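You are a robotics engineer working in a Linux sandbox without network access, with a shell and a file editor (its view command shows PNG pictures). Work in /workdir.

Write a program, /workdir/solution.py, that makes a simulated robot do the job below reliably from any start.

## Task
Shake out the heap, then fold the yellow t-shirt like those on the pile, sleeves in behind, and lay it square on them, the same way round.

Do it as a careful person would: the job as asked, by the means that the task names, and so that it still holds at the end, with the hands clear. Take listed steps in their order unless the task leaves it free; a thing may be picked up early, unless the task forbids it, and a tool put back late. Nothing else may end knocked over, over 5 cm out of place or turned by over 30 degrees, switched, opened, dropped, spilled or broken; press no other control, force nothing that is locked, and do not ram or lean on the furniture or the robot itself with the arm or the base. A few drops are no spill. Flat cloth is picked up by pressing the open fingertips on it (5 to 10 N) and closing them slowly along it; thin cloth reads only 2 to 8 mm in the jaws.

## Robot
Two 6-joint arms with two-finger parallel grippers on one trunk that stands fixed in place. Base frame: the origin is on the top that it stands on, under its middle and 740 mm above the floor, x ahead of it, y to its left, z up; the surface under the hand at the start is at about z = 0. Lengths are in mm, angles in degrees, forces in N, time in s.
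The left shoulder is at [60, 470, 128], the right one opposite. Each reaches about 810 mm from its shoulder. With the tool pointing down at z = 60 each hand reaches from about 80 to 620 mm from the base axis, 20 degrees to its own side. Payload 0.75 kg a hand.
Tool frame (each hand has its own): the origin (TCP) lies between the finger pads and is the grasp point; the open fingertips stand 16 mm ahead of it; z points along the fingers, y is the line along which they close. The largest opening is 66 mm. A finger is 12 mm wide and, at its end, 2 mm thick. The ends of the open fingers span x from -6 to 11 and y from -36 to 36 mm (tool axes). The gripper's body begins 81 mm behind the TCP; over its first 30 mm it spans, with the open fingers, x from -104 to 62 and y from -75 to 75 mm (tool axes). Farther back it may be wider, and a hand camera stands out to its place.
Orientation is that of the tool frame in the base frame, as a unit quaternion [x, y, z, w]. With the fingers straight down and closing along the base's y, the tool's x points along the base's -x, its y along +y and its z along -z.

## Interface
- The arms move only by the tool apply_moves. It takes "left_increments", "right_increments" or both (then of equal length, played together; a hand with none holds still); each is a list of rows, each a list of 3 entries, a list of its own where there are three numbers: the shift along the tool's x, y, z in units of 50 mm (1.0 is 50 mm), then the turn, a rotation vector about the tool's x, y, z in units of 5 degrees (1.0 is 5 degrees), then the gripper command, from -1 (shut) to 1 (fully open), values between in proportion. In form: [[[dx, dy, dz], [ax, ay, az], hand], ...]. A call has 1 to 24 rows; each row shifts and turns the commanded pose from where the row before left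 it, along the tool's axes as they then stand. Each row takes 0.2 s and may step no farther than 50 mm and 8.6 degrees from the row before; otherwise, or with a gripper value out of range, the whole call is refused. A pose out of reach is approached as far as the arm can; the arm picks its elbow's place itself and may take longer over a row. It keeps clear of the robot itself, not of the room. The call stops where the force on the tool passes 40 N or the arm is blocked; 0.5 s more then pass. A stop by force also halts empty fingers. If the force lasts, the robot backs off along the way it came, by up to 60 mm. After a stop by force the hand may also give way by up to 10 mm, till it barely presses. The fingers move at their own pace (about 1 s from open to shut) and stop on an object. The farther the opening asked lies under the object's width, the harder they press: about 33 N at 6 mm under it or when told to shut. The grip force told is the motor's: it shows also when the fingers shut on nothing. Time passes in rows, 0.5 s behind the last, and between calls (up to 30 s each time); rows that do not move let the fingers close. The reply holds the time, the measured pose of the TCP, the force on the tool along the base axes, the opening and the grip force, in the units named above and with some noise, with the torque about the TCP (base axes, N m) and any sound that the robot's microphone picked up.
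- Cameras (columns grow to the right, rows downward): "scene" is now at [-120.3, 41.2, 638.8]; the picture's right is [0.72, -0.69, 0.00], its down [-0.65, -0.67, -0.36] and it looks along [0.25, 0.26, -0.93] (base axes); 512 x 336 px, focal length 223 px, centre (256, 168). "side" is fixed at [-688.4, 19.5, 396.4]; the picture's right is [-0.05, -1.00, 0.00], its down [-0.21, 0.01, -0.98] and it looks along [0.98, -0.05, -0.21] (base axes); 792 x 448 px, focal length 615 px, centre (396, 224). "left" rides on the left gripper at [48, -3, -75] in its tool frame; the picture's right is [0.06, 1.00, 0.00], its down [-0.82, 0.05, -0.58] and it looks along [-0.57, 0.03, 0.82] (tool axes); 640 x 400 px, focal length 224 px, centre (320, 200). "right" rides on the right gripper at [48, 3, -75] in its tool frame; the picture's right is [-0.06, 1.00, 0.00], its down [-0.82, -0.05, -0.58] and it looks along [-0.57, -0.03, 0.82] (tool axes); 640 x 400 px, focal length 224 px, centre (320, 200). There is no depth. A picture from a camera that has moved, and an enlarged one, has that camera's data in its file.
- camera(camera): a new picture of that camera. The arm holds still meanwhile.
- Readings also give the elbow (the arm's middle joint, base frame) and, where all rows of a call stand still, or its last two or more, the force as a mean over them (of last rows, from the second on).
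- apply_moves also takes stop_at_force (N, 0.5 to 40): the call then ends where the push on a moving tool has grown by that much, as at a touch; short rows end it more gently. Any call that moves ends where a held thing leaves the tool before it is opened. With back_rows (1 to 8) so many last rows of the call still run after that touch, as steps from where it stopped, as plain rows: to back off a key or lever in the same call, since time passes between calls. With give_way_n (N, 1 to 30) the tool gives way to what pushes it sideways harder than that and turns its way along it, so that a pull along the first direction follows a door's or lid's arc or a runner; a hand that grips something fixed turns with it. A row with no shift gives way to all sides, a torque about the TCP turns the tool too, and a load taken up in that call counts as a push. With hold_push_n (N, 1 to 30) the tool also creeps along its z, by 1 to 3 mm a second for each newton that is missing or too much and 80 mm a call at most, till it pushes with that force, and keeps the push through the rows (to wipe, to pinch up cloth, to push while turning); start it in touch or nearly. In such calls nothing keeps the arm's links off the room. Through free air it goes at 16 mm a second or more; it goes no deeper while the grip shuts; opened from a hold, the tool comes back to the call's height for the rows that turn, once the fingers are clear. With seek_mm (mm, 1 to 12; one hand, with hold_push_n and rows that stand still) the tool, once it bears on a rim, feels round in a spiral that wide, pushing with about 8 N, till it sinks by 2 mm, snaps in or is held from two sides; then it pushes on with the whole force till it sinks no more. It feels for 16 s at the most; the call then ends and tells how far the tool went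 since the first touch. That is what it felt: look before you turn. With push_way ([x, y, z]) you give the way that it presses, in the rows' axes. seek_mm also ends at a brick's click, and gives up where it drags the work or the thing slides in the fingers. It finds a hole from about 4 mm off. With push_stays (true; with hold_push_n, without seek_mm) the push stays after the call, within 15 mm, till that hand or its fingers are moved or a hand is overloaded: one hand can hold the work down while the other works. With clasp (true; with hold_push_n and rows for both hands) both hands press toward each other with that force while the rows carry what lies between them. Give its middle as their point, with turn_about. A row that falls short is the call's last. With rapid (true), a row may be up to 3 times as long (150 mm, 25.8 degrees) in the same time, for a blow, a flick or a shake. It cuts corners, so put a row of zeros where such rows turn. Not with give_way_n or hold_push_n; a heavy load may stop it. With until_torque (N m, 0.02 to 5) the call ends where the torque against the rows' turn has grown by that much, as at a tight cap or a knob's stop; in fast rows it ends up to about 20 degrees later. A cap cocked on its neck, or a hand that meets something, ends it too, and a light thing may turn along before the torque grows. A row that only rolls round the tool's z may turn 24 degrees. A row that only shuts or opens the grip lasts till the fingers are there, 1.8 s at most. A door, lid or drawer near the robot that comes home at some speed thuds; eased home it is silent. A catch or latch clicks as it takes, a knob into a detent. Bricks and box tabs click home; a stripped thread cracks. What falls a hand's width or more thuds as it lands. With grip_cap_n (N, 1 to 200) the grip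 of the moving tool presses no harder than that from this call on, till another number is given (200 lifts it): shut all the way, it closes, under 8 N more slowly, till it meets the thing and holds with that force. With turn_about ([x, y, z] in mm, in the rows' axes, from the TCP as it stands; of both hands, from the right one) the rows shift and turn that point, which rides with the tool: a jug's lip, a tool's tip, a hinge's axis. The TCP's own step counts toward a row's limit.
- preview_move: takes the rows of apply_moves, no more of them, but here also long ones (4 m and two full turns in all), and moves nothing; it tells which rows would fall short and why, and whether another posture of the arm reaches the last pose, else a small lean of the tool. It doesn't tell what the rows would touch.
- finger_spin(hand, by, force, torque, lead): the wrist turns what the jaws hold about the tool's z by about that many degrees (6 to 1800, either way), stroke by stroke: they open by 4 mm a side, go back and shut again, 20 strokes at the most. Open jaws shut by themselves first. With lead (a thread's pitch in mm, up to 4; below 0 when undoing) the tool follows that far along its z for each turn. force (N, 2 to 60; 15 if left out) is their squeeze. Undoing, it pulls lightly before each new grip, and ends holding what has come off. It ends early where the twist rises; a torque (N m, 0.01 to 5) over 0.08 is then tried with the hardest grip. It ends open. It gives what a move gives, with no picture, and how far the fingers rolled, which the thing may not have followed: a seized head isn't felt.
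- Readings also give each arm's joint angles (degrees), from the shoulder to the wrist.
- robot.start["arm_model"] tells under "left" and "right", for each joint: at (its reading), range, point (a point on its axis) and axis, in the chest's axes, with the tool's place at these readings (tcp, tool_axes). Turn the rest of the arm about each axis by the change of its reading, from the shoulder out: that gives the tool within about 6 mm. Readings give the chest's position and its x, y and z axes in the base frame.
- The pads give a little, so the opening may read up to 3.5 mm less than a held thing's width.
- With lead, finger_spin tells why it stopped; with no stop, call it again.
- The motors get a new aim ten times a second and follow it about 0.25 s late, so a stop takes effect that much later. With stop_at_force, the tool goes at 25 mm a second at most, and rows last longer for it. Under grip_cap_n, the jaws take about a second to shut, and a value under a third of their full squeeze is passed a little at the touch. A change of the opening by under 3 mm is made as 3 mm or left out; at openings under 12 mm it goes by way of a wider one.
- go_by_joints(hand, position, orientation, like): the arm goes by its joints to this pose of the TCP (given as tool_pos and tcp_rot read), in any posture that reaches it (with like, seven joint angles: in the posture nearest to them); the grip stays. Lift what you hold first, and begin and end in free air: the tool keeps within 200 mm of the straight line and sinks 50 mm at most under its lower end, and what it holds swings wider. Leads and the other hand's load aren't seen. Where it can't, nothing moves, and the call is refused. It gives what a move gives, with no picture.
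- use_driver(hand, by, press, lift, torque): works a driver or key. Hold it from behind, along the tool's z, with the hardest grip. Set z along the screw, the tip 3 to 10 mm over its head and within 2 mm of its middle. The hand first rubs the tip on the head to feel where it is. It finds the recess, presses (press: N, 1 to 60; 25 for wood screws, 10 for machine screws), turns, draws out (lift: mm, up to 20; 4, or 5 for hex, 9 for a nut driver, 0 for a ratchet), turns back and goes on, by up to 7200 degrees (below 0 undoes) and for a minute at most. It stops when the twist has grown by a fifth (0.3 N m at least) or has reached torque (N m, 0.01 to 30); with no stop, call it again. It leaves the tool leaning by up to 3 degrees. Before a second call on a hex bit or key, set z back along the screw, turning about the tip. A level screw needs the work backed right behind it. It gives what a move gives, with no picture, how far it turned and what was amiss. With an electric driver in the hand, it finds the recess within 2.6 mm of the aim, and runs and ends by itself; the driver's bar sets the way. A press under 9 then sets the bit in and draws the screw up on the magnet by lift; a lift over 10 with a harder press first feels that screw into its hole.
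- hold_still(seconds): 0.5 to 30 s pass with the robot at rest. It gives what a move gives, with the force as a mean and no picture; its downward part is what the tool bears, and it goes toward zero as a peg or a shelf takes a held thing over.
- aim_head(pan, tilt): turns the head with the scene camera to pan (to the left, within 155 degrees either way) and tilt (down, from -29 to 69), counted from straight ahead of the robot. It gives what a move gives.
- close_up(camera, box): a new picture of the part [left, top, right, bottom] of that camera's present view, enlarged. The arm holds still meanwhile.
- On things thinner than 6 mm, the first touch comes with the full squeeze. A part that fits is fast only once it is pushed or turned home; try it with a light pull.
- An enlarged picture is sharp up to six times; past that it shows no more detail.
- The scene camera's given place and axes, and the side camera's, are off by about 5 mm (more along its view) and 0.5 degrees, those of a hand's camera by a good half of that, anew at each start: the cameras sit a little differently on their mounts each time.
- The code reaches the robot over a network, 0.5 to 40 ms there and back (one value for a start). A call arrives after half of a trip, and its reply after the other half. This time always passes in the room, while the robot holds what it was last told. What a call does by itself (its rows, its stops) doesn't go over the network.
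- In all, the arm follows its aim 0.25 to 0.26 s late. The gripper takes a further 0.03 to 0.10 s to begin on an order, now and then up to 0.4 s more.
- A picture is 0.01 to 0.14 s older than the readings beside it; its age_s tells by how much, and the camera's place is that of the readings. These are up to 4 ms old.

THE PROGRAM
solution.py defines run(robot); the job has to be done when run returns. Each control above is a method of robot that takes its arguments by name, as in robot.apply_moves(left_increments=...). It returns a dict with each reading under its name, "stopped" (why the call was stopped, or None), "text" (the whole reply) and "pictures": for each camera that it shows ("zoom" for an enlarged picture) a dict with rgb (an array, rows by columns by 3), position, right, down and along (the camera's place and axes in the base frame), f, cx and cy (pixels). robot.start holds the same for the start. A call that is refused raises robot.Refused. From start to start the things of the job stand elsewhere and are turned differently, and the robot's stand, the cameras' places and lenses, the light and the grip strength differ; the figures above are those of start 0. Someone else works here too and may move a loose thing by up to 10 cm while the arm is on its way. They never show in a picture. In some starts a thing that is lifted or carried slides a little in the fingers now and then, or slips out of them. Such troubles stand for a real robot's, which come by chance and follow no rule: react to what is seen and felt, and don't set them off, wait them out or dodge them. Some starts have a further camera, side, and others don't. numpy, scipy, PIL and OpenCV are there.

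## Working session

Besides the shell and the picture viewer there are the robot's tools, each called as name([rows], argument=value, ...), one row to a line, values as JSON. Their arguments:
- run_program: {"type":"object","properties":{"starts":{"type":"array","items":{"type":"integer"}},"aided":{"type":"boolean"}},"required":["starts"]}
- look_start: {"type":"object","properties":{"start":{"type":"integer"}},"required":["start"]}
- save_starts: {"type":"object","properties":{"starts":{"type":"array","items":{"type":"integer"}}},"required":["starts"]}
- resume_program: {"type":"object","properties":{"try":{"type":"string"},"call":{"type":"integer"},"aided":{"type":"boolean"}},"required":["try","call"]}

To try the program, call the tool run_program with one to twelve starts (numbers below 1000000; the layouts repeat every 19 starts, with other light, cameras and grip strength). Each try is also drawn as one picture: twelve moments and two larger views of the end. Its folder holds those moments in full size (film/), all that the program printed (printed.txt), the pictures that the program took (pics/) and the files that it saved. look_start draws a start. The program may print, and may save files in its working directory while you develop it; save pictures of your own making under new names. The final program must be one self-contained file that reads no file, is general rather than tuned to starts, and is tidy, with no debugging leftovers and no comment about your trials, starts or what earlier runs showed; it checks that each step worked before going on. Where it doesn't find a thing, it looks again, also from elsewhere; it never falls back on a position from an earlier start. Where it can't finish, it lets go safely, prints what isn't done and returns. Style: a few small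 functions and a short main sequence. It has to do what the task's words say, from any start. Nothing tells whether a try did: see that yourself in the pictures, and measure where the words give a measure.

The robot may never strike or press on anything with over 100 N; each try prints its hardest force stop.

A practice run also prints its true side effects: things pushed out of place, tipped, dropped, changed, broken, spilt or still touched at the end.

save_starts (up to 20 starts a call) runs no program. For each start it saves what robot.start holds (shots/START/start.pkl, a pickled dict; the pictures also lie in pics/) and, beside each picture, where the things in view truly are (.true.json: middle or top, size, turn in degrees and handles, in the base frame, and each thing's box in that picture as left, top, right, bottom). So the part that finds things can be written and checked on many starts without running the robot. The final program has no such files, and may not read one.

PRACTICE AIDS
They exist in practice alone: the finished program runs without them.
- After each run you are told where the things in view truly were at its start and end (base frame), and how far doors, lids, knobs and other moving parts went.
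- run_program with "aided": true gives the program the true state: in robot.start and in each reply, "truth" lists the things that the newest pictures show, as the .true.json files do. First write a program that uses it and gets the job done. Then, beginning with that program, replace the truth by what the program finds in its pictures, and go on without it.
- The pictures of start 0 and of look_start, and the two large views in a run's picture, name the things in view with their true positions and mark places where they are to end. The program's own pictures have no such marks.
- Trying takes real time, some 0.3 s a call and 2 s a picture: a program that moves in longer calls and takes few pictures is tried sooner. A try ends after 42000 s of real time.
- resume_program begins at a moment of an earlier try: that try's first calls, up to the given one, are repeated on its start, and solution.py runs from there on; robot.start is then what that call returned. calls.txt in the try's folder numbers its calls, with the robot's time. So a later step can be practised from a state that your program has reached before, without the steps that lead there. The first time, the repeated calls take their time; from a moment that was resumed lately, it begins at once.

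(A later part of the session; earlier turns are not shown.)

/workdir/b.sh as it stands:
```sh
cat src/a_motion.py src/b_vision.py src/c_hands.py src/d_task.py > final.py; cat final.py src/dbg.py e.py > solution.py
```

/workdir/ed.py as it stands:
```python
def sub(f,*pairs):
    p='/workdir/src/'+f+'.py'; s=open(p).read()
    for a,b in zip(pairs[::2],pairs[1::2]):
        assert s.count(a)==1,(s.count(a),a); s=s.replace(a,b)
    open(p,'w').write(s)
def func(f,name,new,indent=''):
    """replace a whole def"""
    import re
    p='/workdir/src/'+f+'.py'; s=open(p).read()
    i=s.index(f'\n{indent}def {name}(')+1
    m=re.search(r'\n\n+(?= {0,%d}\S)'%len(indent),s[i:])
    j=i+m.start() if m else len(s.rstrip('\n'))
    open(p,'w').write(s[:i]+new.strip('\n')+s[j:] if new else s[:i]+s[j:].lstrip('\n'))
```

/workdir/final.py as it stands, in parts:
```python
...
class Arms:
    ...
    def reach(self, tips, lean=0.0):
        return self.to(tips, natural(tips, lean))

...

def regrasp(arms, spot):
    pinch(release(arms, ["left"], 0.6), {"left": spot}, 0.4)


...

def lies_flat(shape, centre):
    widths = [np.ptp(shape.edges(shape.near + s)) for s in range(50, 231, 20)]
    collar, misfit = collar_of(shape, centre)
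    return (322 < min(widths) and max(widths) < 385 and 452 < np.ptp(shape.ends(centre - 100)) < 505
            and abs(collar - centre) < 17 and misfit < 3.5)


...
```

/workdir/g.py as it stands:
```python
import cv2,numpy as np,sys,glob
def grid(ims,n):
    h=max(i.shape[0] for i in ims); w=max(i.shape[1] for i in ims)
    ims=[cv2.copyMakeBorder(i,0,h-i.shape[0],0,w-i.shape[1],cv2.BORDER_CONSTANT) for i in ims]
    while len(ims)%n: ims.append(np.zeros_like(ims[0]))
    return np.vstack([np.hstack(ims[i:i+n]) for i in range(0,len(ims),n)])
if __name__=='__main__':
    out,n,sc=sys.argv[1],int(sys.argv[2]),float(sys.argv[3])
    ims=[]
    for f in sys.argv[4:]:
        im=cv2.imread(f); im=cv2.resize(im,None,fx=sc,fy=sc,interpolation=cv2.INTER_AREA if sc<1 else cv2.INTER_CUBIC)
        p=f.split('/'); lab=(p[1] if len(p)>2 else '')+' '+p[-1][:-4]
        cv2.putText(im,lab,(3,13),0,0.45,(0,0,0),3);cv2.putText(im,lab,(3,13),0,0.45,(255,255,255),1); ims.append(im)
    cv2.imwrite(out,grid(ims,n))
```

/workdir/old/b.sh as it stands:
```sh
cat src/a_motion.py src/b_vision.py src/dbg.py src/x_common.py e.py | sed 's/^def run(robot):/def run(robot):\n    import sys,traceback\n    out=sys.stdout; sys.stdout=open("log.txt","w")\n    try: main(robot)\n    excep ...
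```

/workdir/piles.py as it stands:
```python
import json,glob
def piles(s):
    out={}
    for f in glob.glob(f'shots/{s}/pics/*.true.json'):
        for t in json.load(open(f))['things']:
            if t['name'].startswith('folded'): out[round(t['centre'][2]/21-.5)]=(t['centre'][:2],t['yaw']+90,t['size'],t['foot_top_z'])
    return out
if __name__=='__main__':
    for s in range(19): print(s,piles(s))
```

```bash
cd /workdir; cat src/b_vision.py src/c_hands.py
```

```text
def project(picture, points):
    d = np.asarray(points, float) - picture["position"]
    depth = np.maximum(d @ picture["along"], 1.0)
    return np.stack([picture["cx"] + picture["f"] * (d @ picture["right"]) / depth,
                     picture["cy"] + picture["f"] * (d @ picture["down"]) / depth], -1)


def on_level(picture, pixel, z):
    """The point at height z that a pixel shows."""
    ray = picture["along"] + np.dot(np.subtract(pixel, (picture["cx"], picture["cy"])) / picture["f"],
                                    [picture["right"], picture["down"]])
    return picture["position"] + ray * (z - picture["position"][2]) / ray[2]


def from_above(pictures, z):
    """The pictures drawn on the level plane at height z; later ones cover earlier ones."""
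    points = np.dstack([GRID, np.full(GRID.shape[:2], float(z))])
    plan = np.zeros(points.shape, np.uint8)
    for picture in pictures:
        uv = (project(picture, points) - 0.5).astype(np.float32)
        cv2.remap(picture["rgb"], uv, None, cv2.INTER_LINEAR, plan, cv2.BORDER_TRANSPARENT)
    return plan


def yellow(plan):
    """Where the plan is clearly yellower than the table, and than the wooden floor that may show behind the robot."""
    rgb = cv2.GaussianBlur(plan.astype(np.float32), (0, 0), 0.8)
    warm = rgb[..., :2].min(2)
    yellowness = (warm - rgb[..., 2]) / np.maximum(warm, 90.0)
    table = np.percentile(yellowness[warm > 90], 40)
    return ndimage.binary_opening(yellowness > 0.7 * table + np.where(GRID[..., 0] > -80, 0.19, 0.32))


def blobs(mask, least=2500.0):
    labels, count = ndimage.label(mask)
    areas = np.bincount(labels.ravel()) * CELL**2
    return [ndimage.binary_fill_holes(labels == k) for k in np.argsort(-areas) if k and areas[k] >= least]


def cells_at(cells, points):
    return ndimage.map_coordinates(cells.astype(np.float32), np.moveaxis((GRID[0, 0] - points) / CELL, -1, 0), order=1)


def ink(plan, mask):
    """How much darker than the cloth around them its fine lines are: seams and print."""
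    green = cv2.GaussianBlur(plan[..., 1].astype(np.float32), (0, 0), 0.5) + 1
    return (1 - green / cv2.morphologyEx(green, cv2.MORPH_CLOSE, np.ones((5, 5)))) * ndimage.binary_erosion(mask, iterations=6)


def pattern_depth(points):
    """How far points lie inside the shirt's pattern; 0 outside."""
    shape = np.zeros((200, 200), np.uint8)
    cv2.fillPoly(shape, [np.int32((PATTERN[:, ::-1] + 300) / 4)], 1)
    index = np.clip((points + 300) / 4, 0, 199).astype(np.int16)
    return 4 * cv2.distanceTransform(shape, cv2.DIST_L2, 3)[index[..., 0], index[..., 1]]


def fit_draped(cloth, left, right):
    """Matches the pattern, doubled along the line between the hands, to the cloth that trails from them.

    Gives the overlap and, for both hem corners and both cuffs, the place, the way it points and whether it lies free."""
    span, middle, along = np.linalg.norm(left - right), (left + right) / 2, unit(left - right)
    frame = np.array([along, [-along[1], along[0]]])
    probes = np.mgrid[-350:351:12, 24:460:12].reshape(2, -1).T.astype(np.float32)
    seen = cells_at(cloth, middle + probes @ frame) > 0.5
    rim = np.mgrid[10:500:16, -256:257:16].reshape(2, -1).T.astype(np.float32)
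    rim = rim[(pattern_depth(rim) > 4) & (pattern_depth(rim) < 24)]
    first, second = (rim[k] for k in np.nonzero(abs(np.linalg.norm(rim[:, None] - rim, axis=2) - span) < 55))
    if not len(first):
        return 0.0, []
    ways = (first - second) / np.linalg.norm(first - second, axis=1, keepdims=True)
    frames, middles = np.stack([ways, ways[:, ::-1] * np.float32([-1, 1])], 1), (first + second)[:, None] / 2
    covered = sum(pattern_depth(middles + probes * np.float32([1, side]) @ frames) for side in (1, -1)) > 0
    overlap = (covered & seen).sum(1) / np.maximum((covered | seen).sum(1), 1)
    k = np.argmax(overlap)
    corners = []
    for place, way in CORNERS:
        place, way = frames[k] @ (place - middles[k, 0]), frames[k] @ way
        free = pattern_depth(middles[k, 0] + place * [1, -1] @ frames[k]) == 0 and abs(place[1]) > 70
        side = [1, np.sign(place[1])]
        corners.append(Corner(middle + place * side @ frame, way * side @ frame, free))
    return overlap[k], corners


def spot_at(points, corner):
    """The spot to pinch a corner of the points by."""
    inward = unit(points[np.linalg.norm(points - corner, axis=1) < 50].mean(0) - corner)
    return Spot(corner + 15 * inward, inward)


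def corner_near(points, guess, way):
    """The spot to pinch the corner by that lies about `guess` and points along `way`, or None if there is none."""
    corner = points[np.argmax(points @ way - 0.3 * np.linalg.norm(points - guess, axis=1))]
    return spot_at(points, corner) if np.linalg.norm(corner - guess) < 130 else None


def tucked_under(points, spot):
    """Whether the square corner at the spot looks blunt."""
    near = np.linalg.norm(points - spot.place + 15 * spot.inward, axis=1) < 40
    return 360 * near.sum() * CELL**2 / (math.pi * 40**2) > 128


class Outline:
    """Cloth that lies roughly lengthwise away from the robot, in its own axes: s along it and t to its left."""

    def __init__(self, points, angle=None):
        self.angle = wrap(cv2.minAreaRect(points.astype(np.float32))[2], 90.0) if angle is None else angle
        self.along, self.across = toward(self.angle), toward(self.angle + 90)
        self.s, self.t = points @ self.along, points @ self.across
        self.near, self.far = np.percentile(self.s, [0.3, 99.9])
        self.length = self.far - self.near

    def place(self, s, t):
        return s * self.along + t * self.across

    def edges(self, s):
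        """The right and the left edge at s."""
        band = self.t[abs(self.s - s) < 8]
        if not len(band):
            raise Mishap("the shirt is shorter than it should be")
        return np.array([band.min(), band.max()])

    def ends(self, t):
        """The near and the far end at t."""
        band = self.s[abs(self.t - t) < 8]
        if not len(band):
            raise Mishap("the shirt is narrower than it should be")
        return np.array([band.min(), band.max()])


def as_pile(points):
    """Middle and collar heading of the points if they look like the pile, else None.

    The camera also sees the pile's left flank, so the width is counted from its right edge."""
    shape = Outline(points)
    right, left = np.percentile(shape.t, [0.5, 99.5])
    filled = len(points) * CELL**2 / (shape.length * (left - right))
    if filled > 0.85 and abs(shape.length - FOLDED_LENGTH - 5) < 25 and abs(left - right - FOLDED_WIDTH - 8) < 25:
        return shape.place(shape.near + FOLDED_LENGTH / 2, right + FOLDED_WIDTH / 2 - 3), shape.angle
    return None


def collar_seam(lines):
    """The (s, t) of the neck at which the lines on a folded shirt best follow the collar's seam, and how dark they are there."""
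    lines = ndimage.gaussian_filter(np.clip(lines, 0.0, 0.13), 1.0)
    turns = np.radians(np.arange(-70, 71, 4))
    necks = np.mgrid[80:151:2, -50:51:2].reshape(2, -1).T
    fits = []
    for half_width in (62, 67, 72, 77):
        seams = necks[:, None] + np.stack([-68 * np.cos(turns), half_width * np.sin(turns)], 1)
        darkness = ndimage.map_coordinates(lines, np.moveaxis(seams - PILE_S[0], -1, 0) / CELL, order=1).mean(1)
        fits.append((darkness.max() - np.median(darkness), necks[np.argmax(darkness)]))
    return max(fits, key=lambda fit: fit[0])[::-1]


def fingertip_in(picture, tip, axes):
    """Where the picture shows the shut fingertips that are read at `tip` on the table, or None."""
    grey = cv2.GaussianBlur(picture["rgb"].mean(2).astype(np.float32), (0, 0), 1.0)
    pixels = np.dstack(np.meshgrid(np.arange(grey.shape[1]), np.arange(grey.shape[0]))) + 0.5
    centre = project(picture, tip)
    near = np.linalg.norm(pixels - centre, axis=2) < 36 * picture["f"] / ((tip - picture["position"]) @ picture["along"])
    finger, table = np.percentile(grey[near], [2, 80])
    if finger > 0.6 * table:
        return None
    dark = pixels[near & (grey < finger + 0.3 * (table - finger))]
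    ahead = dark @ unit(project(picture, tip + axes[:, 2]) - centre)
    return on_level(picture, dark[ahead > ahead.max() - 4].mean(0), 0.0)


class Eyes:
    """Finds the shirt and the pile with the head camera."""

    def __init__(self, robot):
        self.robot = robot
        self.offset, self.miss = np.zeros(3), np.zeros(2)
        self.pile, self.pile_edge, self.pile_play = None, None, 0.0
        self.pile_area = np.zeros(GRID.shape[:2], bool)
        self.turn_to(0)

    def turn_to(self, pan):
        self.pan = pan
        self.robot.aim_head(pan=pan, tilt=63)
        self.view = self.robot.camera(camera="scene")["pictures"]["scene"]

    def close_up(self, xs, ys):
        """An enlarged picture of that part of the table, its camera put right by the offset."""
        pixels = project(self.view, [(x, y, 0) for x in xs for y in ys])
        box = [*np.maximum(pixels.min(0) - 3, 0), *np.minimum(pixels.max(0) + 3, self.view["rgb"].shape[1::-1])]
        picture = self.robot.close_up(camera="scene", box=[int(edge) for edge in box])["pictures"]["zoom"]
        return {**picture, "position": picture["position"] + self.offset}

    def raised(self, points, z):
        """The true places of points of the plan that lie at height z."""
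        camera = self.view["position"] + self.offset
        return camera[:2] + (points - camera[:2]) * (camera[2] - z) / (camera[2] - CLOTH_LEVEL)

    def look(self):
        """Draws a new plan of the table."""
        self.plan = from_above([self.close_up(xs, ys) for xs, ys in TILES], CLOTH_LEVEL)
        self.cloth = yellow(self.plan)

    def find_pile(self):
        """Notes the pile's middle and heading, if it shows. A shift within its play leaves its rightful place as noted."""
        for blob in blobs(self.cloth):
            found = as_pile(self.raised(GRID[blob], 32.0))
            if found and found[0][1] < -60:
                self.pile_area = ndimage.binary_dilation(blob, iterations=4)
                if self.pile is None or np.linalg.norm(found[0] - self.pile[0]) > self.pile_play:
                    self.pile = found
                    self.pile_edge = self.near_edge()
                return True
        return False

    def near_edge(self):
        return PILE_S[np.argmax(self.on_pile(self.cloth)[:, abs(PILE_T) < 80].mean(1) > 0.5)]

    def pile_dragged(self):
        """How far the pile's top shirt has surely been dragged toward the robot."""
        self.look()
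        self.pile_play = 35.0
        return np.clip(self.pile_edge - self.near_edge() - CELL, 0, 65)

    def pile_for_arms(self):
        """The pile's middle and heading as the arms read them; the offset was measured farther out, where it is larger."""
        return self.pile[0] - 0.45 * self.offset[:2], self.pile[1]

    def target(self):
        """The middle and heading to lay the shirt by.

        They make up for what the collar has missed by so far, and keep the near end off the right arm's foot."""
        middle, angle = self.pile_for_arms()
        along, across = toward(angle), toward(angle + 90)
        corner = self.pile[0] - FOLDED_LENGTH / 2 * along - FOLDED_WIDTH / 2 * across
        aside = np.clip(RIGHT_FOOT_EDGE - corner[1], 0, 22)
        return (middle + 0.6 * aside * toward(angle + 65) - self.miss[0] * along - 0.45 * self.miss[1] * across,
                angle - 0.2 * aside - 0.26 * self.miss[1])

    def shirt(self):
        """The cells of the plan that the shirt covers."""
        found = blobs(self.cloth & ~self.pile_area)
        if not found:
            raise Mishap("the shirt is not to be seen on the table")
        return found[0]

    def on_pile(self, cells):
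        """The plan's cells, drawn in the pile's axes at the height of a shirt that lies on it."""
        middle, angle = self.pile
        camera = self.view["position"] + self.offset
        points = middle + PILE_S[:, None, None] * toward(angle) + PILE_T[:, None] * toward(angle + 90)
        return cells_at(cells, camera[:2] + (points - camera[:2]) * (camera[2] - CLOTH_LEVEL) / (camera[2] - 55))


def pinch_axes(hand, spot, least_lean=0):
    """Tool axes that put both fingertips on the table, closing across the spot's inward way as nearly as the arm can."""
    yaw = outward(hand, spot.place)
    most_lean = np.clip((np.linalg.norm(spot.place - SHOULDER[hand][:2]) - 400) / 4.5, least_lean + 10, 55)
    choices = sorted(((twist, lean) for twist in range(-80, 91, 10) for lean in range(least_lean or -20, int(most_lean) + 1, 5)),
                     key=lambda choice: 3 * abs(choice[0]) + abs(choice[1]))
    axes = np.array([tool_axes(yaw + wrap(heading(spot.inward) + twist - yaw, 180.0), lean) for twist, lean in choices])
    good = possible(hand, at(spot.place, -10), axes) & possible(hand, at(spot.place, 70), axes)
    return axes[np.argmax(good)] if good.any() else None


def stiffness(arms, hand):
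    """How much harder the soft arm presses for each millimetre that it aims lower."""
    return 950.0 / np.linalg.norm((arms.tip(hand) - SHOULDER[hand])[:2])


def depth_for(arms, hand, push):
    """How much lower to aim so as to press with `push` newtons."""
    return np.clip((push - arms.push(hand)) / stiffness(arms, hand), -6, 12) + (2.5 if arms.push(hand) < 5.5 else 0)


def touch_down(arms, places, axes, level=1.0):
    """Lowers the fingertips onto what lies at the places."""
    for height in (70, 27, 9, 0):
        arms.to({h: at(place, level + height) for h, place in places.items()}, axes)
    arms.run()
    for _ in range(2):
        arms.nudge({h: -UP * depth_for(arms, h, 7.0) for h in places if arms.push(h) < 5.5}).run()


def shut(arms, hands):
    """Shuts the fingers. Should they jam on the table, the hands rise a little and go on shutting."""
    arms.grip.update({h: SHUT for h in hands})
    for rises in ((-1.1, 1.1, -1.1, 1.1, -1.1), (1.5, -1.1, 1.1, -1.1, 1.1)):
        for rise in rises:
            arms.nudge({h: UP * rise for h in hands})
        try:
            return arms.run()
        except Mishap:
            continue


def pinch(arms, spots, opening=0.2, least_lean=0, level=1.0):
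    """Presses the open fingertips on the cloth and closes them along it; a hand that misses tries farther in."""
    for push in (10.5, 13.0, 15.0):
        axes = {h: pinch_axes(h, spot, least_lean) for h, spot in spots.items()}
        if any(found is None for found in axes.values()):
            raise Mishap("the place to pinch is out of reach")
        arms.grip.update({h: opening for h in spots})
        touch_down(arms, {h: spot.place for h, spot in spots.items()}, axes, level)
        arms.nudge({h: -UP * depth_for(arms, h, push) for h in spots})
        shut(arms, spots)
        spots = {h: Spot(place + 12 * inward, inward) for h, (place, inward) in spots.items() if arms.width(h) < 1.2}
        if not spots:
            return
    raise Mishap("the fingers did not catch the cloth")


def release(arms, hands, opening=0.0):
    """Opens the fingers and draws them off the cloth."""
    arms.grip.update({h: opening for h in hands})
    for back in (1.1, 1.1, 1.1, 4, 20):
        arms.nudge({h: -back * arms.aim[h][1][:, 2] for h in hands})
    return arms.by(hands, 45 * UP)


def shake(arms, hands, stroke=65.0):
    for _ in range(2):
        arms.by(hands, -stroke * UP, step=140).by(hands, stroke * UP, step=140)
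    return arms


def put_down(arms):
    """Lays down whatever is held, on the free part of the table, and clears the hands."""
    for careful in (True, True, False):
        try:
            held = [h for h in arms.holding() if arms.tip(h)[2] > 60]
            if held and careful:
                hand, other = held[0], OTHER[held[0]]
                release(arms, [other]).reach({other: PARK[other]}).run()
                arms.by([hand], 100 * UP).reach({hand: (220, 80, 540)}, 30).reach({hand: (500, 100, 35)}).run()
            return release(arms, HANDS, OPEN).park()
        except (Mishap, arms.robot.Refused):
            continue
```

```bash
cd /workdir; python3 - <<'EOF'
from ed import *
sub('a_motion','''        row = re.search(r"row (\\d+).*left the tool", stopped) if stopped else re.search(r"out of reach.*?row (\\d+)", self.reply["text"])
''','''        row = (re.search(r"row (\\d+).*left the tool", stopped) if stopped
               else re.search(r"out of reach.*?row (\\d+)", self.reply["text"]))
''')
sub('d_task','''def regrasp(arms, spot):
''','''def regrasp(arms, spot):
    """The left hand lets go and pinches the shirt at the spot."""
''')
sub('d_task','''def lies_flat(shape, centre):
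''','''def lies_flat(shape, centre):
    """Whether the laid-out shirt has its full width and length, and its collar in the middle."""
''')
EOF
sh b.sh; cp final.py solution.py; python3 -c "import solution; print('ok')"; awk 'length>135' solution.py; cp -r src src_051
```

```text
ok
```

run_program(starts=[300,301,302,303,304,305,306,307,308,309,310,311])

```text
start 300: the program ran to its end; ended at 177 s after 131 calls; force stops 0; side effects: none; picture: runs/051_start300/film.png
truly, at the start (base frame, mm): yellow t-shirt middle [121.0, 148.0, 36.0], its own corners (two of the hem, then the upper outer ends) [[194.0, 144.0, 3.0], [109.0, 127.0, 20.0], [105.0, 249.0, 1.0], [175.0, 71.0, 1.0]], the middle of its top edge [29.0, 196.0, 3.0], 17% lying open; folded yellow t-shirt middle [201.0, -215.0, 31.0], turned -91.0 degrees; folded yellow t-shirt middle [210.0, -213.0, 10.0], turned -94.0 degrees
truly, at the end (base frame, mm): yellow t-shirt middle [192.0, -217.0, 54.0], its own corners (two of the hem, then the upper outer ends) [[300.0, -165.0, 49.0], [310.0, -274.0, 46.0], [228.0, -179.0, 60.0], [237.0, -226.0, 46.0]], the middle of its top edge [319.0, -225.0, 42.0], 28% lying open; folded yellow t-shirt middle [201.0, -215.0, 31.0], turned -91.0 degrees; folded yellow t-shirt middle [210.0, -213.0, 10.0], turned -94.0 degrees
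truly, parts that move: brown card box right side turns from 90 (shut) to 0 (open) degrees: 0 at the start, 0 to 0 on the way, 0 at the end; brown card box right front ear turns from 90 (shut) to 0 (open) degrees: -0 at the start, -0 to -0 on the way, -0 at the end; brown card box left side turns from 90 (shut) to 0 (open) degrees: 0 at the start, 0 to 0 on the way, 0 at the end; brown card box front wall turns from 90 (shut) to 0 (open) degrees: -0 at the start, -0 to -0 on the way, -0 at the end; brown card box wall top turns from 90 (shut) to 0 (open) degrees: -0 at the start, -0 to -0 on the way, -0 at the end; brown card box inner wall turns from 90 (shut) to 0 (open) degrees: 0 at the start, 0 to 0 on the way, 0 at the end
The shirt lies folded on the pile.

start 301: the program ran to its end; ended at 126 s after 100 calls; force stops 0; side effects: none; picture: runs/051_start301/film.png
truly, at the start (base frame, mm): yellow t-shirt middle [121.0, 148.0, 36.0], its own corners (two of the hem, then the upper outer ends) [[194.0, 144.0, 3.0], [109.0, 127.0, 20.0], [105.0, 249.0, 1.0], [175.0, 71.0, 1.0]], the middle of its top edge [29.0, 196.0, 3.0], 17% lying open; folded yellow t-shirt middle [135.0, -215.0, 31.0], turned -97.0 degrees; folded yellow t-shirt middle [144.0, -218.0, 10.0], turned -99.0 degrees
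truly, at the end (base frame, mm): yellow t-shirt middle [117.0, -210.0, 53.0], its own corners (two of the hem, then the upper outer ends) [[241.0, -157.0, 47.0], [222.0, -281.0, 48.0], [173.0, -165.0, 55.0], [152.0, -279.0, 51.0]], the middle of its top edge [241.0, -209.0, 43.0], 27% lying open; folded yellow t-shirt middle [123.0, -209.0, 31.0], turned -95.0 degrees; folded yellow t-shirt middle [144.0, -218.0, 10.0], turned -99.0 degrees
truly, parts that move: brown card box right side turns from 90 (shut) to 0 (open) degrees: 0 at the start, 0 to 0 on the way, 0 at the end; brown card box right front ear turns from 90 (shut) to 0 (open) degrees: -0 at the start, -0 to -0 on the way, -0 at the end; brown card box left side turns from 90 (shut) to 0 (open) degrees: 0 at the start, 0 to 0 on the way, 0 at the end; brown card box front wall turns from 90 (shut) to 0 (open) degrees: -0 at the start, -0 to -0 on the way, -0 at the end; brown card box wall top turns from 90 (shut) to 0 (open) degrees: -0 at the start, -0 to -0 on the way, -0 at the end; brown card box inner wall turns from 90 (shut) to 0 (open) degrees: 0 at the start, 0 to 0 on the way, 0 at the end
The shirt lies folded on the pile.

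start 302: the program ran to its end; ended at 186 s after 140 calls; force stops 0; side effects: none; picture: runs/051_start302/film.png
truly, at the start (base frame, mm): yellow t-shirt middle [129.0, 112.0, 36.0], its own corners (two of the hem, then the upper outer ends) [[56.0, 116.0, 3.0], [141.0, 133.0, 20.0], [145.0, 11.0, 1.0], [75.0, 189.0, 1.0]], the middle of its top edge [221.0, 64.0, 3.0], 17% lying open; folded yellow t-shirt middle [188.0, -246.0, 31.0], turned -62.0 degrees; folded yellow t-shirt middle [188.0, -244.0, 10.0], turned -62.0 degrees
truly, at the end (base frame, mm): yellow t-shirt middle [179.0, -238.0, 56.0], its own corners (two of the hem, then the upper outer ends) [[264.0, -178.0, 48.0], [301.0, -227.0, 45.0], [195.0, -179.0, 66.0], [233.0, -247.0, 52.0]], the middle of its top edge [288.0, -181.0, 43.0], 27% lying open; folded yellow t-shirt middle [184.0, -247.0, 31.0], turned -62.0 degrees; folded yellow t-shirt middle [188.0, -244.0, 10.0], turned -62.0 degrees
The shirt lies folded on the pile.

start 303: the program ran to its end; ended at 824 s after 551 calls; force stops 0; side effects: none; picture: runs/051_start303/film.png
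truly, at the start (base frame, mm): yellow t-shirt middle [121.0, 148.0, 36.0], its own corners (two of the hem, then the upper outer ends) [[194.0, 144.0, 3.0], [109.0, 127.0, 20.0], [105.0, 249.0, 1.0], [175.0, 71.0, 1.0]], the middle of its top edge [29.0, 196.0, 3.0], 17% lying open; folded yellow t-shirt middle [248.0, -218.0, 31.0], turned -100.0 degrees; folded yellow t-shirt middle [258.0, -222.0, 10.0], turned -103.0 degrees
truly, at the end (base frame, mm): yellow t-shirt middle [255.0, -230.0, 51.0], its own corners (two of the hem, then the upper outer ends) [[370.0, -202.0, 50.0], [354.0, -298.0, 46.0], [320.0, -191.0, 55.0], [276.0, -296.0, 52.0]], the middle of its top edge [381.0, -229.0, 39.0], 28% lying open; folded yellow t-shirt middle [277.0, -225.0, 10.0], turned -103.0 degrees; folded yellow t-shirt middle [254.0, -196.0, 31.0], turned -105.0 degrees
truly, parts that move: brown card box right side turns from 90 (shut) to 0 (open) degrees: 0 at the start, 0 to 0 on the way, 0 at the end; brown card box right front ear turns from 90 (shut) to 0 (open) degrees: -0 at the start, -0 to -0 on the way, -0 at the end; brown card box left side turns from 90 (shut) to 0 (open) degrees: 0 at the start, 0 to 0 on the way, 0 at the end; brown card box front wall turns from 90 (shut) to 0 (open) degrees: -0 at the start, -0 to -0 on the way, -0 at the end; brown card box wall top turns from 90 (shut) to 0 (open) degrees: -0 at the start, -0 to -0 on the way, -0 at the end; brown card box inner wall turns from 90 (shut) to 0 (open) degrees: 0 at the start, 0 to 0 on the way, 0 at the end; brown card box left front ear turns from 90 (shut) to 0 (open) degrees: -0 at the start, -0 to -0 on the way, -0 at the end
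This attempt failed: the collar is not in the middle of the far edge.
This attempt failed: the shirt is larger than those on the pile.
The shirt lies folded on the pile.

start 304: the program ran to its end; ended at 275 s after 185 calls; force stops 0; side effects: none; picture: runs/051_start304/film.png
truly, at the start (base frame, mm): yellow t-shirt middle [129.0, 162.0, 36.0], its own corners (two of the hem, then the upper outer ends) [[56.0, 166.0, 3.0], [141.0, 183.0, 20.0], [145.0, 61.0, 1.0], [75.0, 239.0, 1.0]], the middle of its top edge [221.0, 114.0, 3.0], 17% lying open; folded yellow t-shirt middle [76.0, -247.0, 31.0], turned -95.0 degrees; folded yellow t-shirt middle [85.0, -249.0, 10.0], turned -97.0 degrees
truly, at the end (base frame, mm): yellow t-shirt middle [79.0, -243.0, 57.0], its own corners (two of the hem, then the upper outer ends) [[170.0, -231.0, 48.0], [181.0, -270.0, 46.0], [132.0, -206.0, 55.0], [130.0, -308.0, 51.0]], the middle of its top edge [213.0, -245.0, 32.0], 27% lying open; folded yellow t-shirt middle [76.0, -247.0, 31.0], turned -95.0 degrees; folded yellow t-shirt middle [85.0, -249.0, 10.0], turned -97.0 degrees
The shirt lies folded on the pile.

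start 305: the program ran to its end; ended at 372 s after 263 calls; force stops 0; side effects: none; picture: runs/051_start305/film.png
truly, at the start (base frame, mm): yellow t-shirt middle [79.0, 212.0, 36.0], its own corners (two of the hem, then the upper outer ends) [[6.0, 216.0, 3.0], [91.0, 233.0, 20.0], [95.0, 111.0, 1.0], [25.0, 289.0, 1.0]], the middle of its top edge [171.0, 164.0, 3.0], 17% lying open; folded yellow t-shirt middle [97.0, -203.0, 31.0], turned -73.0 degrees; folded yellow t-shirt middle [106.0, -190.0, 10.0], turned -76.0 degrees
truly, at the end (base frame, mm): yellow t-shirt middle [88.0, -207.0, 53.0], its own corners (two of the hem, then the upper outer ends) [[175.0, -124.0, 48.0], [231.0, -254.0, 42.0], [130.0, -150.0, 56.0], [141.0, -230.0, 47.0]], the middle of its top edge [210.0, -173.0, 42.0], 29% lying open; folded yellow t-shirt middle [96.0, -203.0, 31.0], turned -73.0 degrees; folded yellow t-shirt middle [106.0, -190.0, 10.0], turned -76.0 degrees
This attempt failed: the shirt stands out beyond the pile's edges.
The shirt lies folded on the pile.

start 306: the program ran to its end; ended at 578 s after 409 calls; force stops 0; side effects: none; picture: runs/051_start306/film.png
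truly, at the start (base frame, mm): yellow t-shirt middle [129.0, 162.0, 36.0], its own corners (two of the hem, then the upper outer ends) [[56.0, 166.0, 3.0], [141.0, 183.0, 20.0], [145.0, 61.0, 1.0], [75.0, 239.0, 1.0]], the middle of its top edge [221.0, 114.0, 3.0], 17% lying open; folded yellow t-shirt middle [236.0, -209.0, 31.0], turned -103.0 degrees; folded yellow t-shirt middle [246.0, -212.0, 10.0], turned -105.0 degrees
truly, at the end (base frame, mm): yellow t-shirt middle [214.0, -203.0, 53.0], its own corners (two of the hem, then the upper outer ends) [[346.0, -187.0, 48.0], [306.0, -300.0, 49.0], [267.0, -157.0, 56.0], [244.0, -262.0, 49.0]], the middle of its top edge [337.0, -222.0, 48.0], 28% lying open; folded yellow t-shirt middle [236.0, -209.0, 31.0], turned -103.0 degrees; folded yellow t-shirt middle [246.0, -212.0, 10.0], turned -105.0 degrees
This attempt failed: the collar is not in the middle of the far edge.
This attempt failed: the shirt is larger than those on the pile.
The shirt lies folded on the pile.

start 307: the program ran to its end; ended at 137 s after 109 calls; force stops 0; side effects: none; picture: runs/051_start307/film.png
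truly, at the start (base frame, mm): yellow t-shirt middle [129.0, 162.0, 36.0], its own corners (two of the hem, then the upper outer ends) [[56.0, 166.0, 3.0], [141.0, 183.0, 20.0], [145.0, 61.0, 1.0], [75.0, 239.0, 1.0]], the middle of its top edge [221.0, 114.0, 3.0], 17% lying open; folded yellow t-shirt middle [105.0, -199.0, 31.0], turned -101.0 degrees; folded yellow t-shirt middle [114.0, -203.0, 10.0], turned -103.0 degrees
truly, at the end (base frame, mm): yellow t-shirt middle [87.0, -196.0, 52.0], its own corners (two of the hem, then the upper outer ends) [[211.0, -147.0, 50.0], [181.0, -278.0, 51.0], [149.0, -156.0, 51.0], [121.0, -232.0, 47.0]], the middle of its top edge [211.0, -225.0, 43.0], 30% lying open; folded yellow t-shirt middle [105.0, -199.0, 31.0], turned -101.0 degrees; folded yellow t-shirt middle [114.0, -203.0, 10.0], turned -103.0 degrees
truly, parts that move: brown card box right side turns from 90 (shut) to 0 (open) degrees: 0 at the start, 0 to 0 on the way, 0 at the end; brown card box right front ear turns from 90 (shut) to 0 (open) degrees: -0 at the start, -0 to -0 on the way, -0 at the end; brown card box left side turns from 90 (shut) to 0 (open) degrees: 0 at the start, 0 to 0 on the way, 0 at the end; brown card box front wall turns from 90 (shut) to 0 (open) degrees: -0 at the start, -0 to -0 on the way, -0 at the end; brown card box wall top turns from 90 (shut) to 0 (open) degrees: -0 at the start, -0 to -0 on the way, -0 at the end; brown card box inner wall turns from 90 (shut) to 0 (open) degrees: 0 at the start, 0 to 0 on the way, 0 at the end
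The shirt lies folded on the pile.

start 308: the program ran to its end; ended at 295 s after 216 calls; force stops 0; side effects: none; picture: runs/051_start308/film.png
truly, at the start (base frame, mm): yellow t-shirt middle [121.0, 148.0, 36.0], its own corners (two of the hem, then the upper outer ends) [[194.0, 144.0, 3.0], [109.0, 127.0, 20.0], [105.0, 249.0, 1.0], [175.0, 71.0, 1.0]], the middle of its top edge [29.0, 196.0, 3.0], 17% lying open; folded yellow t-shirt middle [161.0, -214.0, 31.0], turned -104.0 degrees; folded yellow t-shirt middle [171.0, -216.0, 10.0], turned -107.0 degrees
truly, at the end (base frame, mm): yellow t-shirt middle [145.0, -209.0, 53.0], its own corners (two of the hem, then the upper outer ends) [[252.0, -197.0, 52.0], [228.0, -279.0, 50.0], [212.0, -175.0, 55.0], [180.0, -273.0, 50.0]], the middle of its top edge [271.0, -230.0, 36.0], 29% lying open; folded yellow t-shirt middle [173.0, -216.0, 10.0], turned -107.0 degrees; folded yellow t-shirt middle [148.0, -208.0, 31.0], turned -108.0 degrees
This attempt failed: the shirt is larger than those on the pile.
The shirt lies folded on the pile.

start 309: the program ran to its end; ended at 895 s after 626 calls; force stops 0; side effects: none; picture: runs/051_start309/film.png
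truly, at the start (base frame, mm): yellow t-shirt middle [129.0, 162.0, 36.0], its own corners (two of the hem, then the upper outer ends) [[56.0, 166.0, 3.0], [141.0, 183.0, 20.0], [145.0, 61.0, 1.0], [75.0, 239.0, 1.0]], the middle of its top edge [221.0, 114.0, 3.0], 17% lying open; folded yellow t-shirt middle [178.0, -237.0, 31.0], turned -83.0 degrees; folded yellow t-shirt middle [190.0, -228.0, 10.0], turned -86.0 degrees
truly, at the end (base frame, mm): yellow t-shirt middle [170.0, -249.0, 50.0], its own corners (two of the hem, then the upper outer ends) [[288.0, -172.0, 48.0], [265.0, -313.0, 38.0], [235.0, -214.0, 52.0], [229.0, -265.0, 47.0]], the middle of its top edge [300.0, -244.0, 40.0], 29% lying open; folded yellow t-shirt middle [197.0, -223.0, 10.0], turned -83.0 degrees; folded yellow t-shirt middle [168.0, -213.0, 31.0], turned -80.0 degrees
This attempt failed: the collar is not in the middle of the far edge.
This attempt failed: the shirt stands out beyond the pile's edges.
This attempt failed: the collar is not in the middle of the far edge.
This attempt failed: the shirt is larger than those on the pile.
The shirt lies folded on the pile.

start 310: the program ran to its end; ended at 591 s after 393 calls; force stops 0; side effects: none; picture: runs/051_start310/film.png
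truly, at the start (base frame, mm): yellow t-shirt middle [121.0, 148.0, 36.0], its own corners (two of the hem, then the upper outer ends) [[194.0, 144.0, 3.0], [109.0, 127.0, 20.0], [105.0, 249.0, 1.0], [175.0, 71.0, 1.0]], the middle of its top edge [29.0, 196.0, 3.0], 17% lying open; folded yellow t-shirt middle [124.0, -218.0, 31.0], turned -101.0 degrees; folded yellow t-shirt middle [133.0, -222.0, 10.0], turned -103.0 degrees
truly, at the end (base frame, mm): yellow t-shirt middle [112.0, -211.0, 53.0], its own corners (two of the hem, then the upper outer ends) [[222.0, -173.0, 51.0], [219.0, -270.0, 47.0], [165.0, -175.0, 60.0], [183.0, -192.0, 48.0]], the middle of its top edge [239.0, -225.0, 44.0], 29% lying open; folded yellow t-shirt middle [123.0, -218.0, 31.0], turned -101.0 degrees; folded yellow t-shirt middle [133.0, -222.0, 10.0], turned -103.0 degrees
This attempt failed: the collar is not in the middle of the far edge.
This attempt failed: the shirt slipped out of the fingers.
This attempt failed: the shirt slipped out of the fingers.
The shirt lies folded on the pile.

start 311: the program ran to its end; ended at 795 s after 542 calls; force stops 0; side effects: none; picture: runs/051_start311/film.png
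truly, at the start (base frame, mm): yellow t-shirt middle [121.0, 148.0, 36.0], its own corners (two of the hem, then the upper outer ends) [[194.0, 144.0, 3.0], [109.0, 127.0, 20.0], [105.0, 249.0, 1.0], [175.0, 71.0, 1.0]], the middle of its top edge [29.0, 196.0, 3.0], 17% lying open; folded yellow t-shirt middle [134.0, -231.0, 31.0], turned -116.0 degrees; folded yellow t-shirt middle [144.0, -226.0, 10.0], turned -118.0 degrees
truly, at the end (base frame, mm): yellow t-shirt middle [126.0, -242.0, 51.0], its own corners (two of the hem, then the upper outer ends) [[284.0, -213.0, 47.0], [172.0, -353.0, 44.0], [208.0, -264.0, 48.0], [126.0, -317.0, 52.0]], the middle of its top edge [251.0, -264.0, 35.0], 28% lying open; folded yellow t-shirt middle [151.0, -228.0, 10.0], turned -117.0 degrees; folded yellow t-shirt middle [126.0, -212.0, 31.0], turned -120.0 degrees
This attempt failed: the shirt slipped out of the fingers.
This attempt failed: the shirt stands out beyond the pile's edges.
This attempt failed: the shirt is larger than those on the pile.
This attempt failed: the collar is not in the middle of the far edge.
The shirt lies folded on the pile.
```

```bash
cd /workdir; ls runs/051_start300 runs/051_start300/film; ls runs/051_start300/pics | tail -8; cat cam.py; cat ev.py
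```

```text
runs/051_start300:
calls.txt
film
film.png
pics
printed.txt
solution.py

runs/051_start300/film:
00_0s.png
01_8s.png
02_22s.png
03_39s.png
04_54s.png
05_73s.png
06_96s.png
07_112s.png
08_129s.png
09_148s.png
10_167s.png
11_177s.png
149_zoom.json
149_zoom.png
150_zoom.json
150_zoom.png
151_zoom.json
151_zoom.png
152_zoom.json
152_zoom.png
import json,numpy as np,cv2
def load(p):
    p=p.replace('.png','').replace('.json','')
    c=json.load(open(p+'.json'))
    for k in ['position','right','down','along']: c[k]=np.array(c[k])
    c['rgb']=cv2.imread(p+'.png')[:,:,::-1].copy()
    return c
def ray(c,u,v): return c['along']+c['right']*(u-c['cx'])/c['f']+c['down']*(v-c['cy'])/c['f']
def hit(c,u,v,ax=2,val=0):
    d=ray(c,u,v); return c['position']+d*(val-c['position'][ax])/d[ax]
def proj(c,P):
    d=np.asarray(P,float)-c['position']; z=d@c['along']
    return np.stack([c['cx']+c['f']*(d@c['right'])/z,c['cy']+c['f']*(d@c['down'])/z],-1)
def top(c,z=0,s=2,x0=-200,x1=900,y0=-900,y1=900):
    X,Y=np.meshgrid(np.arange(x1,x0,-s),np.arange(y1,y0,-s),indexing='ij')
    uv=proj(c,np.stack([X,Y,np.full(X.shape,z)],-1)).astype(np.float32)
    return cv2.remap(c['rgb'],uv[...,0]-.5,uv[...,1]-.5,cv2.INTER_LINEAR)
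"""rectified end views against the true pile; python3 ev.py RUN"""
import sys,glob,pickle,os,json
from final import *
from g import grid
from piles import piles
np.set_printoptions(precision=0,suppress=True,linewidth=200)
ims=[]
for d in [d for r in sys.argv[1].split(',') for d in sorted(glob.glob(f'runs/{r}_start*'),key=lambda d:int(d.split('start')[-1]))]:
    s=int(d.split('start')[-1]); D=pickle.load(open(d+'/data.pkl','rb'))
    for o in [o for o in D if ('overhang' in o['name'] or 'fault' in o['name']) or 'neat' in o['name']]:
        c,a=o['pile']; F=np.array([toward(a),toward(a+90)]); cam=o['cam']+o['offset']
        pl=cv2.imread(f"{d}/{o['name']}.png")
        S,T=np.meshgrid(np.arange(170,-170,-1.),np.arange(160,-160,-1.),indexing='ij'); P=c+np.stack([S,T],-1)@F
        P=cam[:2]+(P-cam[:2])*(cam[2]-4)/(cam[2]-52); uv=((GRID[0,0]-P)/2)[...,::-1].astype(np.float32)
        im=cv2.remap(pl,uv,None,cv2.INTER_CUBIC); px=lambda q:(int(160-q[1]),int(170-q[0]))
        cv2.rectangle(im,px((122,107)),px((-122,-107)),(255,0,0),1); txt=''
        if o['truth']:
            t=[t for t in o['truth'] if t['name']=='yellow t-shirt'][0]; p=[t for t in o['truth'] if t['name'].startswith('folded') and t['centre'][2]>20]
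            c0,a0=piles(s%19).get(1,([56,-199],15))[:2]; F0=np.array([toward(a0),toward(a0+90)]); rel=lambda q:F0@(np.array(q[:2])-c0)
            C=np.array([rel(q) for q in t['corners']]); C=C[np.argsort(np.arctan2(C[:,1],C[:,0]))]
            print(d[5:8],s,'seen',rel(c),'moved',p and (rel(p[0]['centre']),p[0]['yaw']+90-a0),'NR,FR,FL,NL',*C,'neck',rel(t['neck']),t['neck'][2],'hem',*[rel(q) for q in t['own_corners'][:2]],'top',t['top_z'],'ctr',rel(t['centre']))
            for q in C: cv2.circle(im,px(q),3,(0,0,255),1)
        cv2.putText(im,f'{d[5:8]}/{s} {o["name"][:3]}',(3,14),0,.55,(160,0,160),2); ims.append(im)
cv2.imwrite('v/a.png',grid(ims,min(len(ims),6 if len(ims)>8 else 4)))
```

View /workdir/runs/051_start300/film.png

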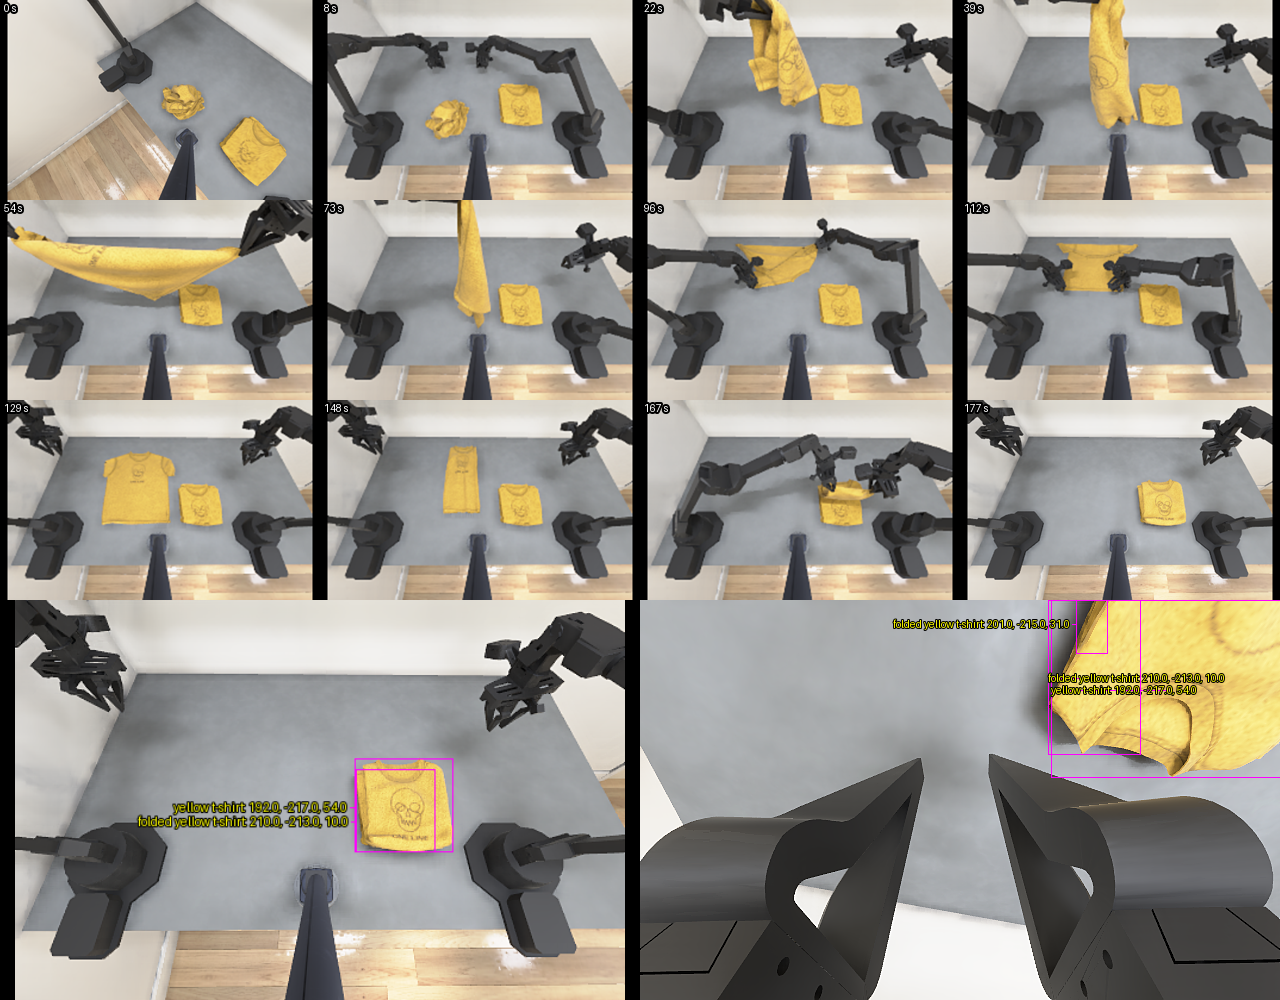

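```bash
cd /workdir; ls runs/051_start300/pics | head -30; ls runs/051_start300/pics | wc -l; ls runs/051_start300/pics | grep png | sort -V | tail -7; head -20 runs/051_start300/calls.txt | cut -c1-200; tail -8 runs/051_start300/calls.txt | cut -c1-200; cat g.py
```

```text
000_left.json
000_left.png
000_right.json
000_right.png
000_scene.json
000_scene.png
000_side.json
000_side.png
002_scene.json
002_scene.png
006_zoom.json
006_zoom.png
007_zoom.json
007_zoom.png
008_zoom.json
008_zoom.png
009_zoom.json
009_zoom.png
010_zoom.json
010_zoom.png
013_zoom.json
013_zoom.png
014_zoom.json
014_zoom.png
016_zoom.json
016_zoom.png
017_zoom.json
017_zoom.png
018_zoom.json
018_zoom.png
144
139_zoom.png
140_zoom.png
148_zoom.png
149_zoom.png
150_zoom.png
151_zoom.png
152_zoom.png
1 1.6 s aim_head
2 1.7 s camera
3 2.8 s apply_moves
4 3.5 s go_by_joints
5 4.3 s go_by_joints
6 4.3 s close_up
7 4.3 s close_up
8 4.4 s close_up
9 4.4 s close_up
10 4.5 s close_up
11 8.1 s apply_moves
12 8.1 s close_up
13 8.2 s close_up
14 11.6 s apply_moves
15 11.6 s close_up
16 11.6 s close_up
17 11.6 s close_up
18 11.7 s close_up
19 11.7 s close_up
20 15.6 s apply_moves
124 170.5 s apply_moves
125 171.3 s apply_moves
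126 176.6 s apply_moves
127 176.7 s close_up
128 176.7 s close_up
129 176.7 s close_up
130 176.7 s close_up
131 176.8 s close_up
import cv2,numpy as np,sys,glob
def grid(ims,n):
    h=max(i.shape[0] for i in ims); w=max(i.shape[1] for i in ims)
    ims=[cv2.copyMakeBorder(i,0,h-i.shape[0],0,w-i.shape[1],cv2.BORDER_CONSTANT) for i in ims]
    while len(ims)%n: ims.append(np.zeros_like(ims[0]))
    return np.vstack([np.hstack(ims[i:i+n]) for i in range(0,len(ims),n)])
if __name__=='__main__':
    out,n,sc=sys.argv[1],int(sys.argv[2]),float(sys.argv[3])
    ims=[]
    for f in sys.argv[4:]:
        im=cv2.imread(f); im=cv2.resize(im,None,fx=sc,fy=sc,interpolation=cv2.INTER_AREA if sc<1 else cv2.INTER_CUBIC)
        p=f.split('/'); lab=(p[1] if len(p)>2 else '')+' '+p[-1][:-4]
        cv2.putText(im,lab,(3,13),0,0.45,(0,0,0),3);cv2.putText(im,lab,(3,13),0,0.45,(255,255,255),1); ims.append(im)
    cv2.imwrite(out,grid(ims,n))
```

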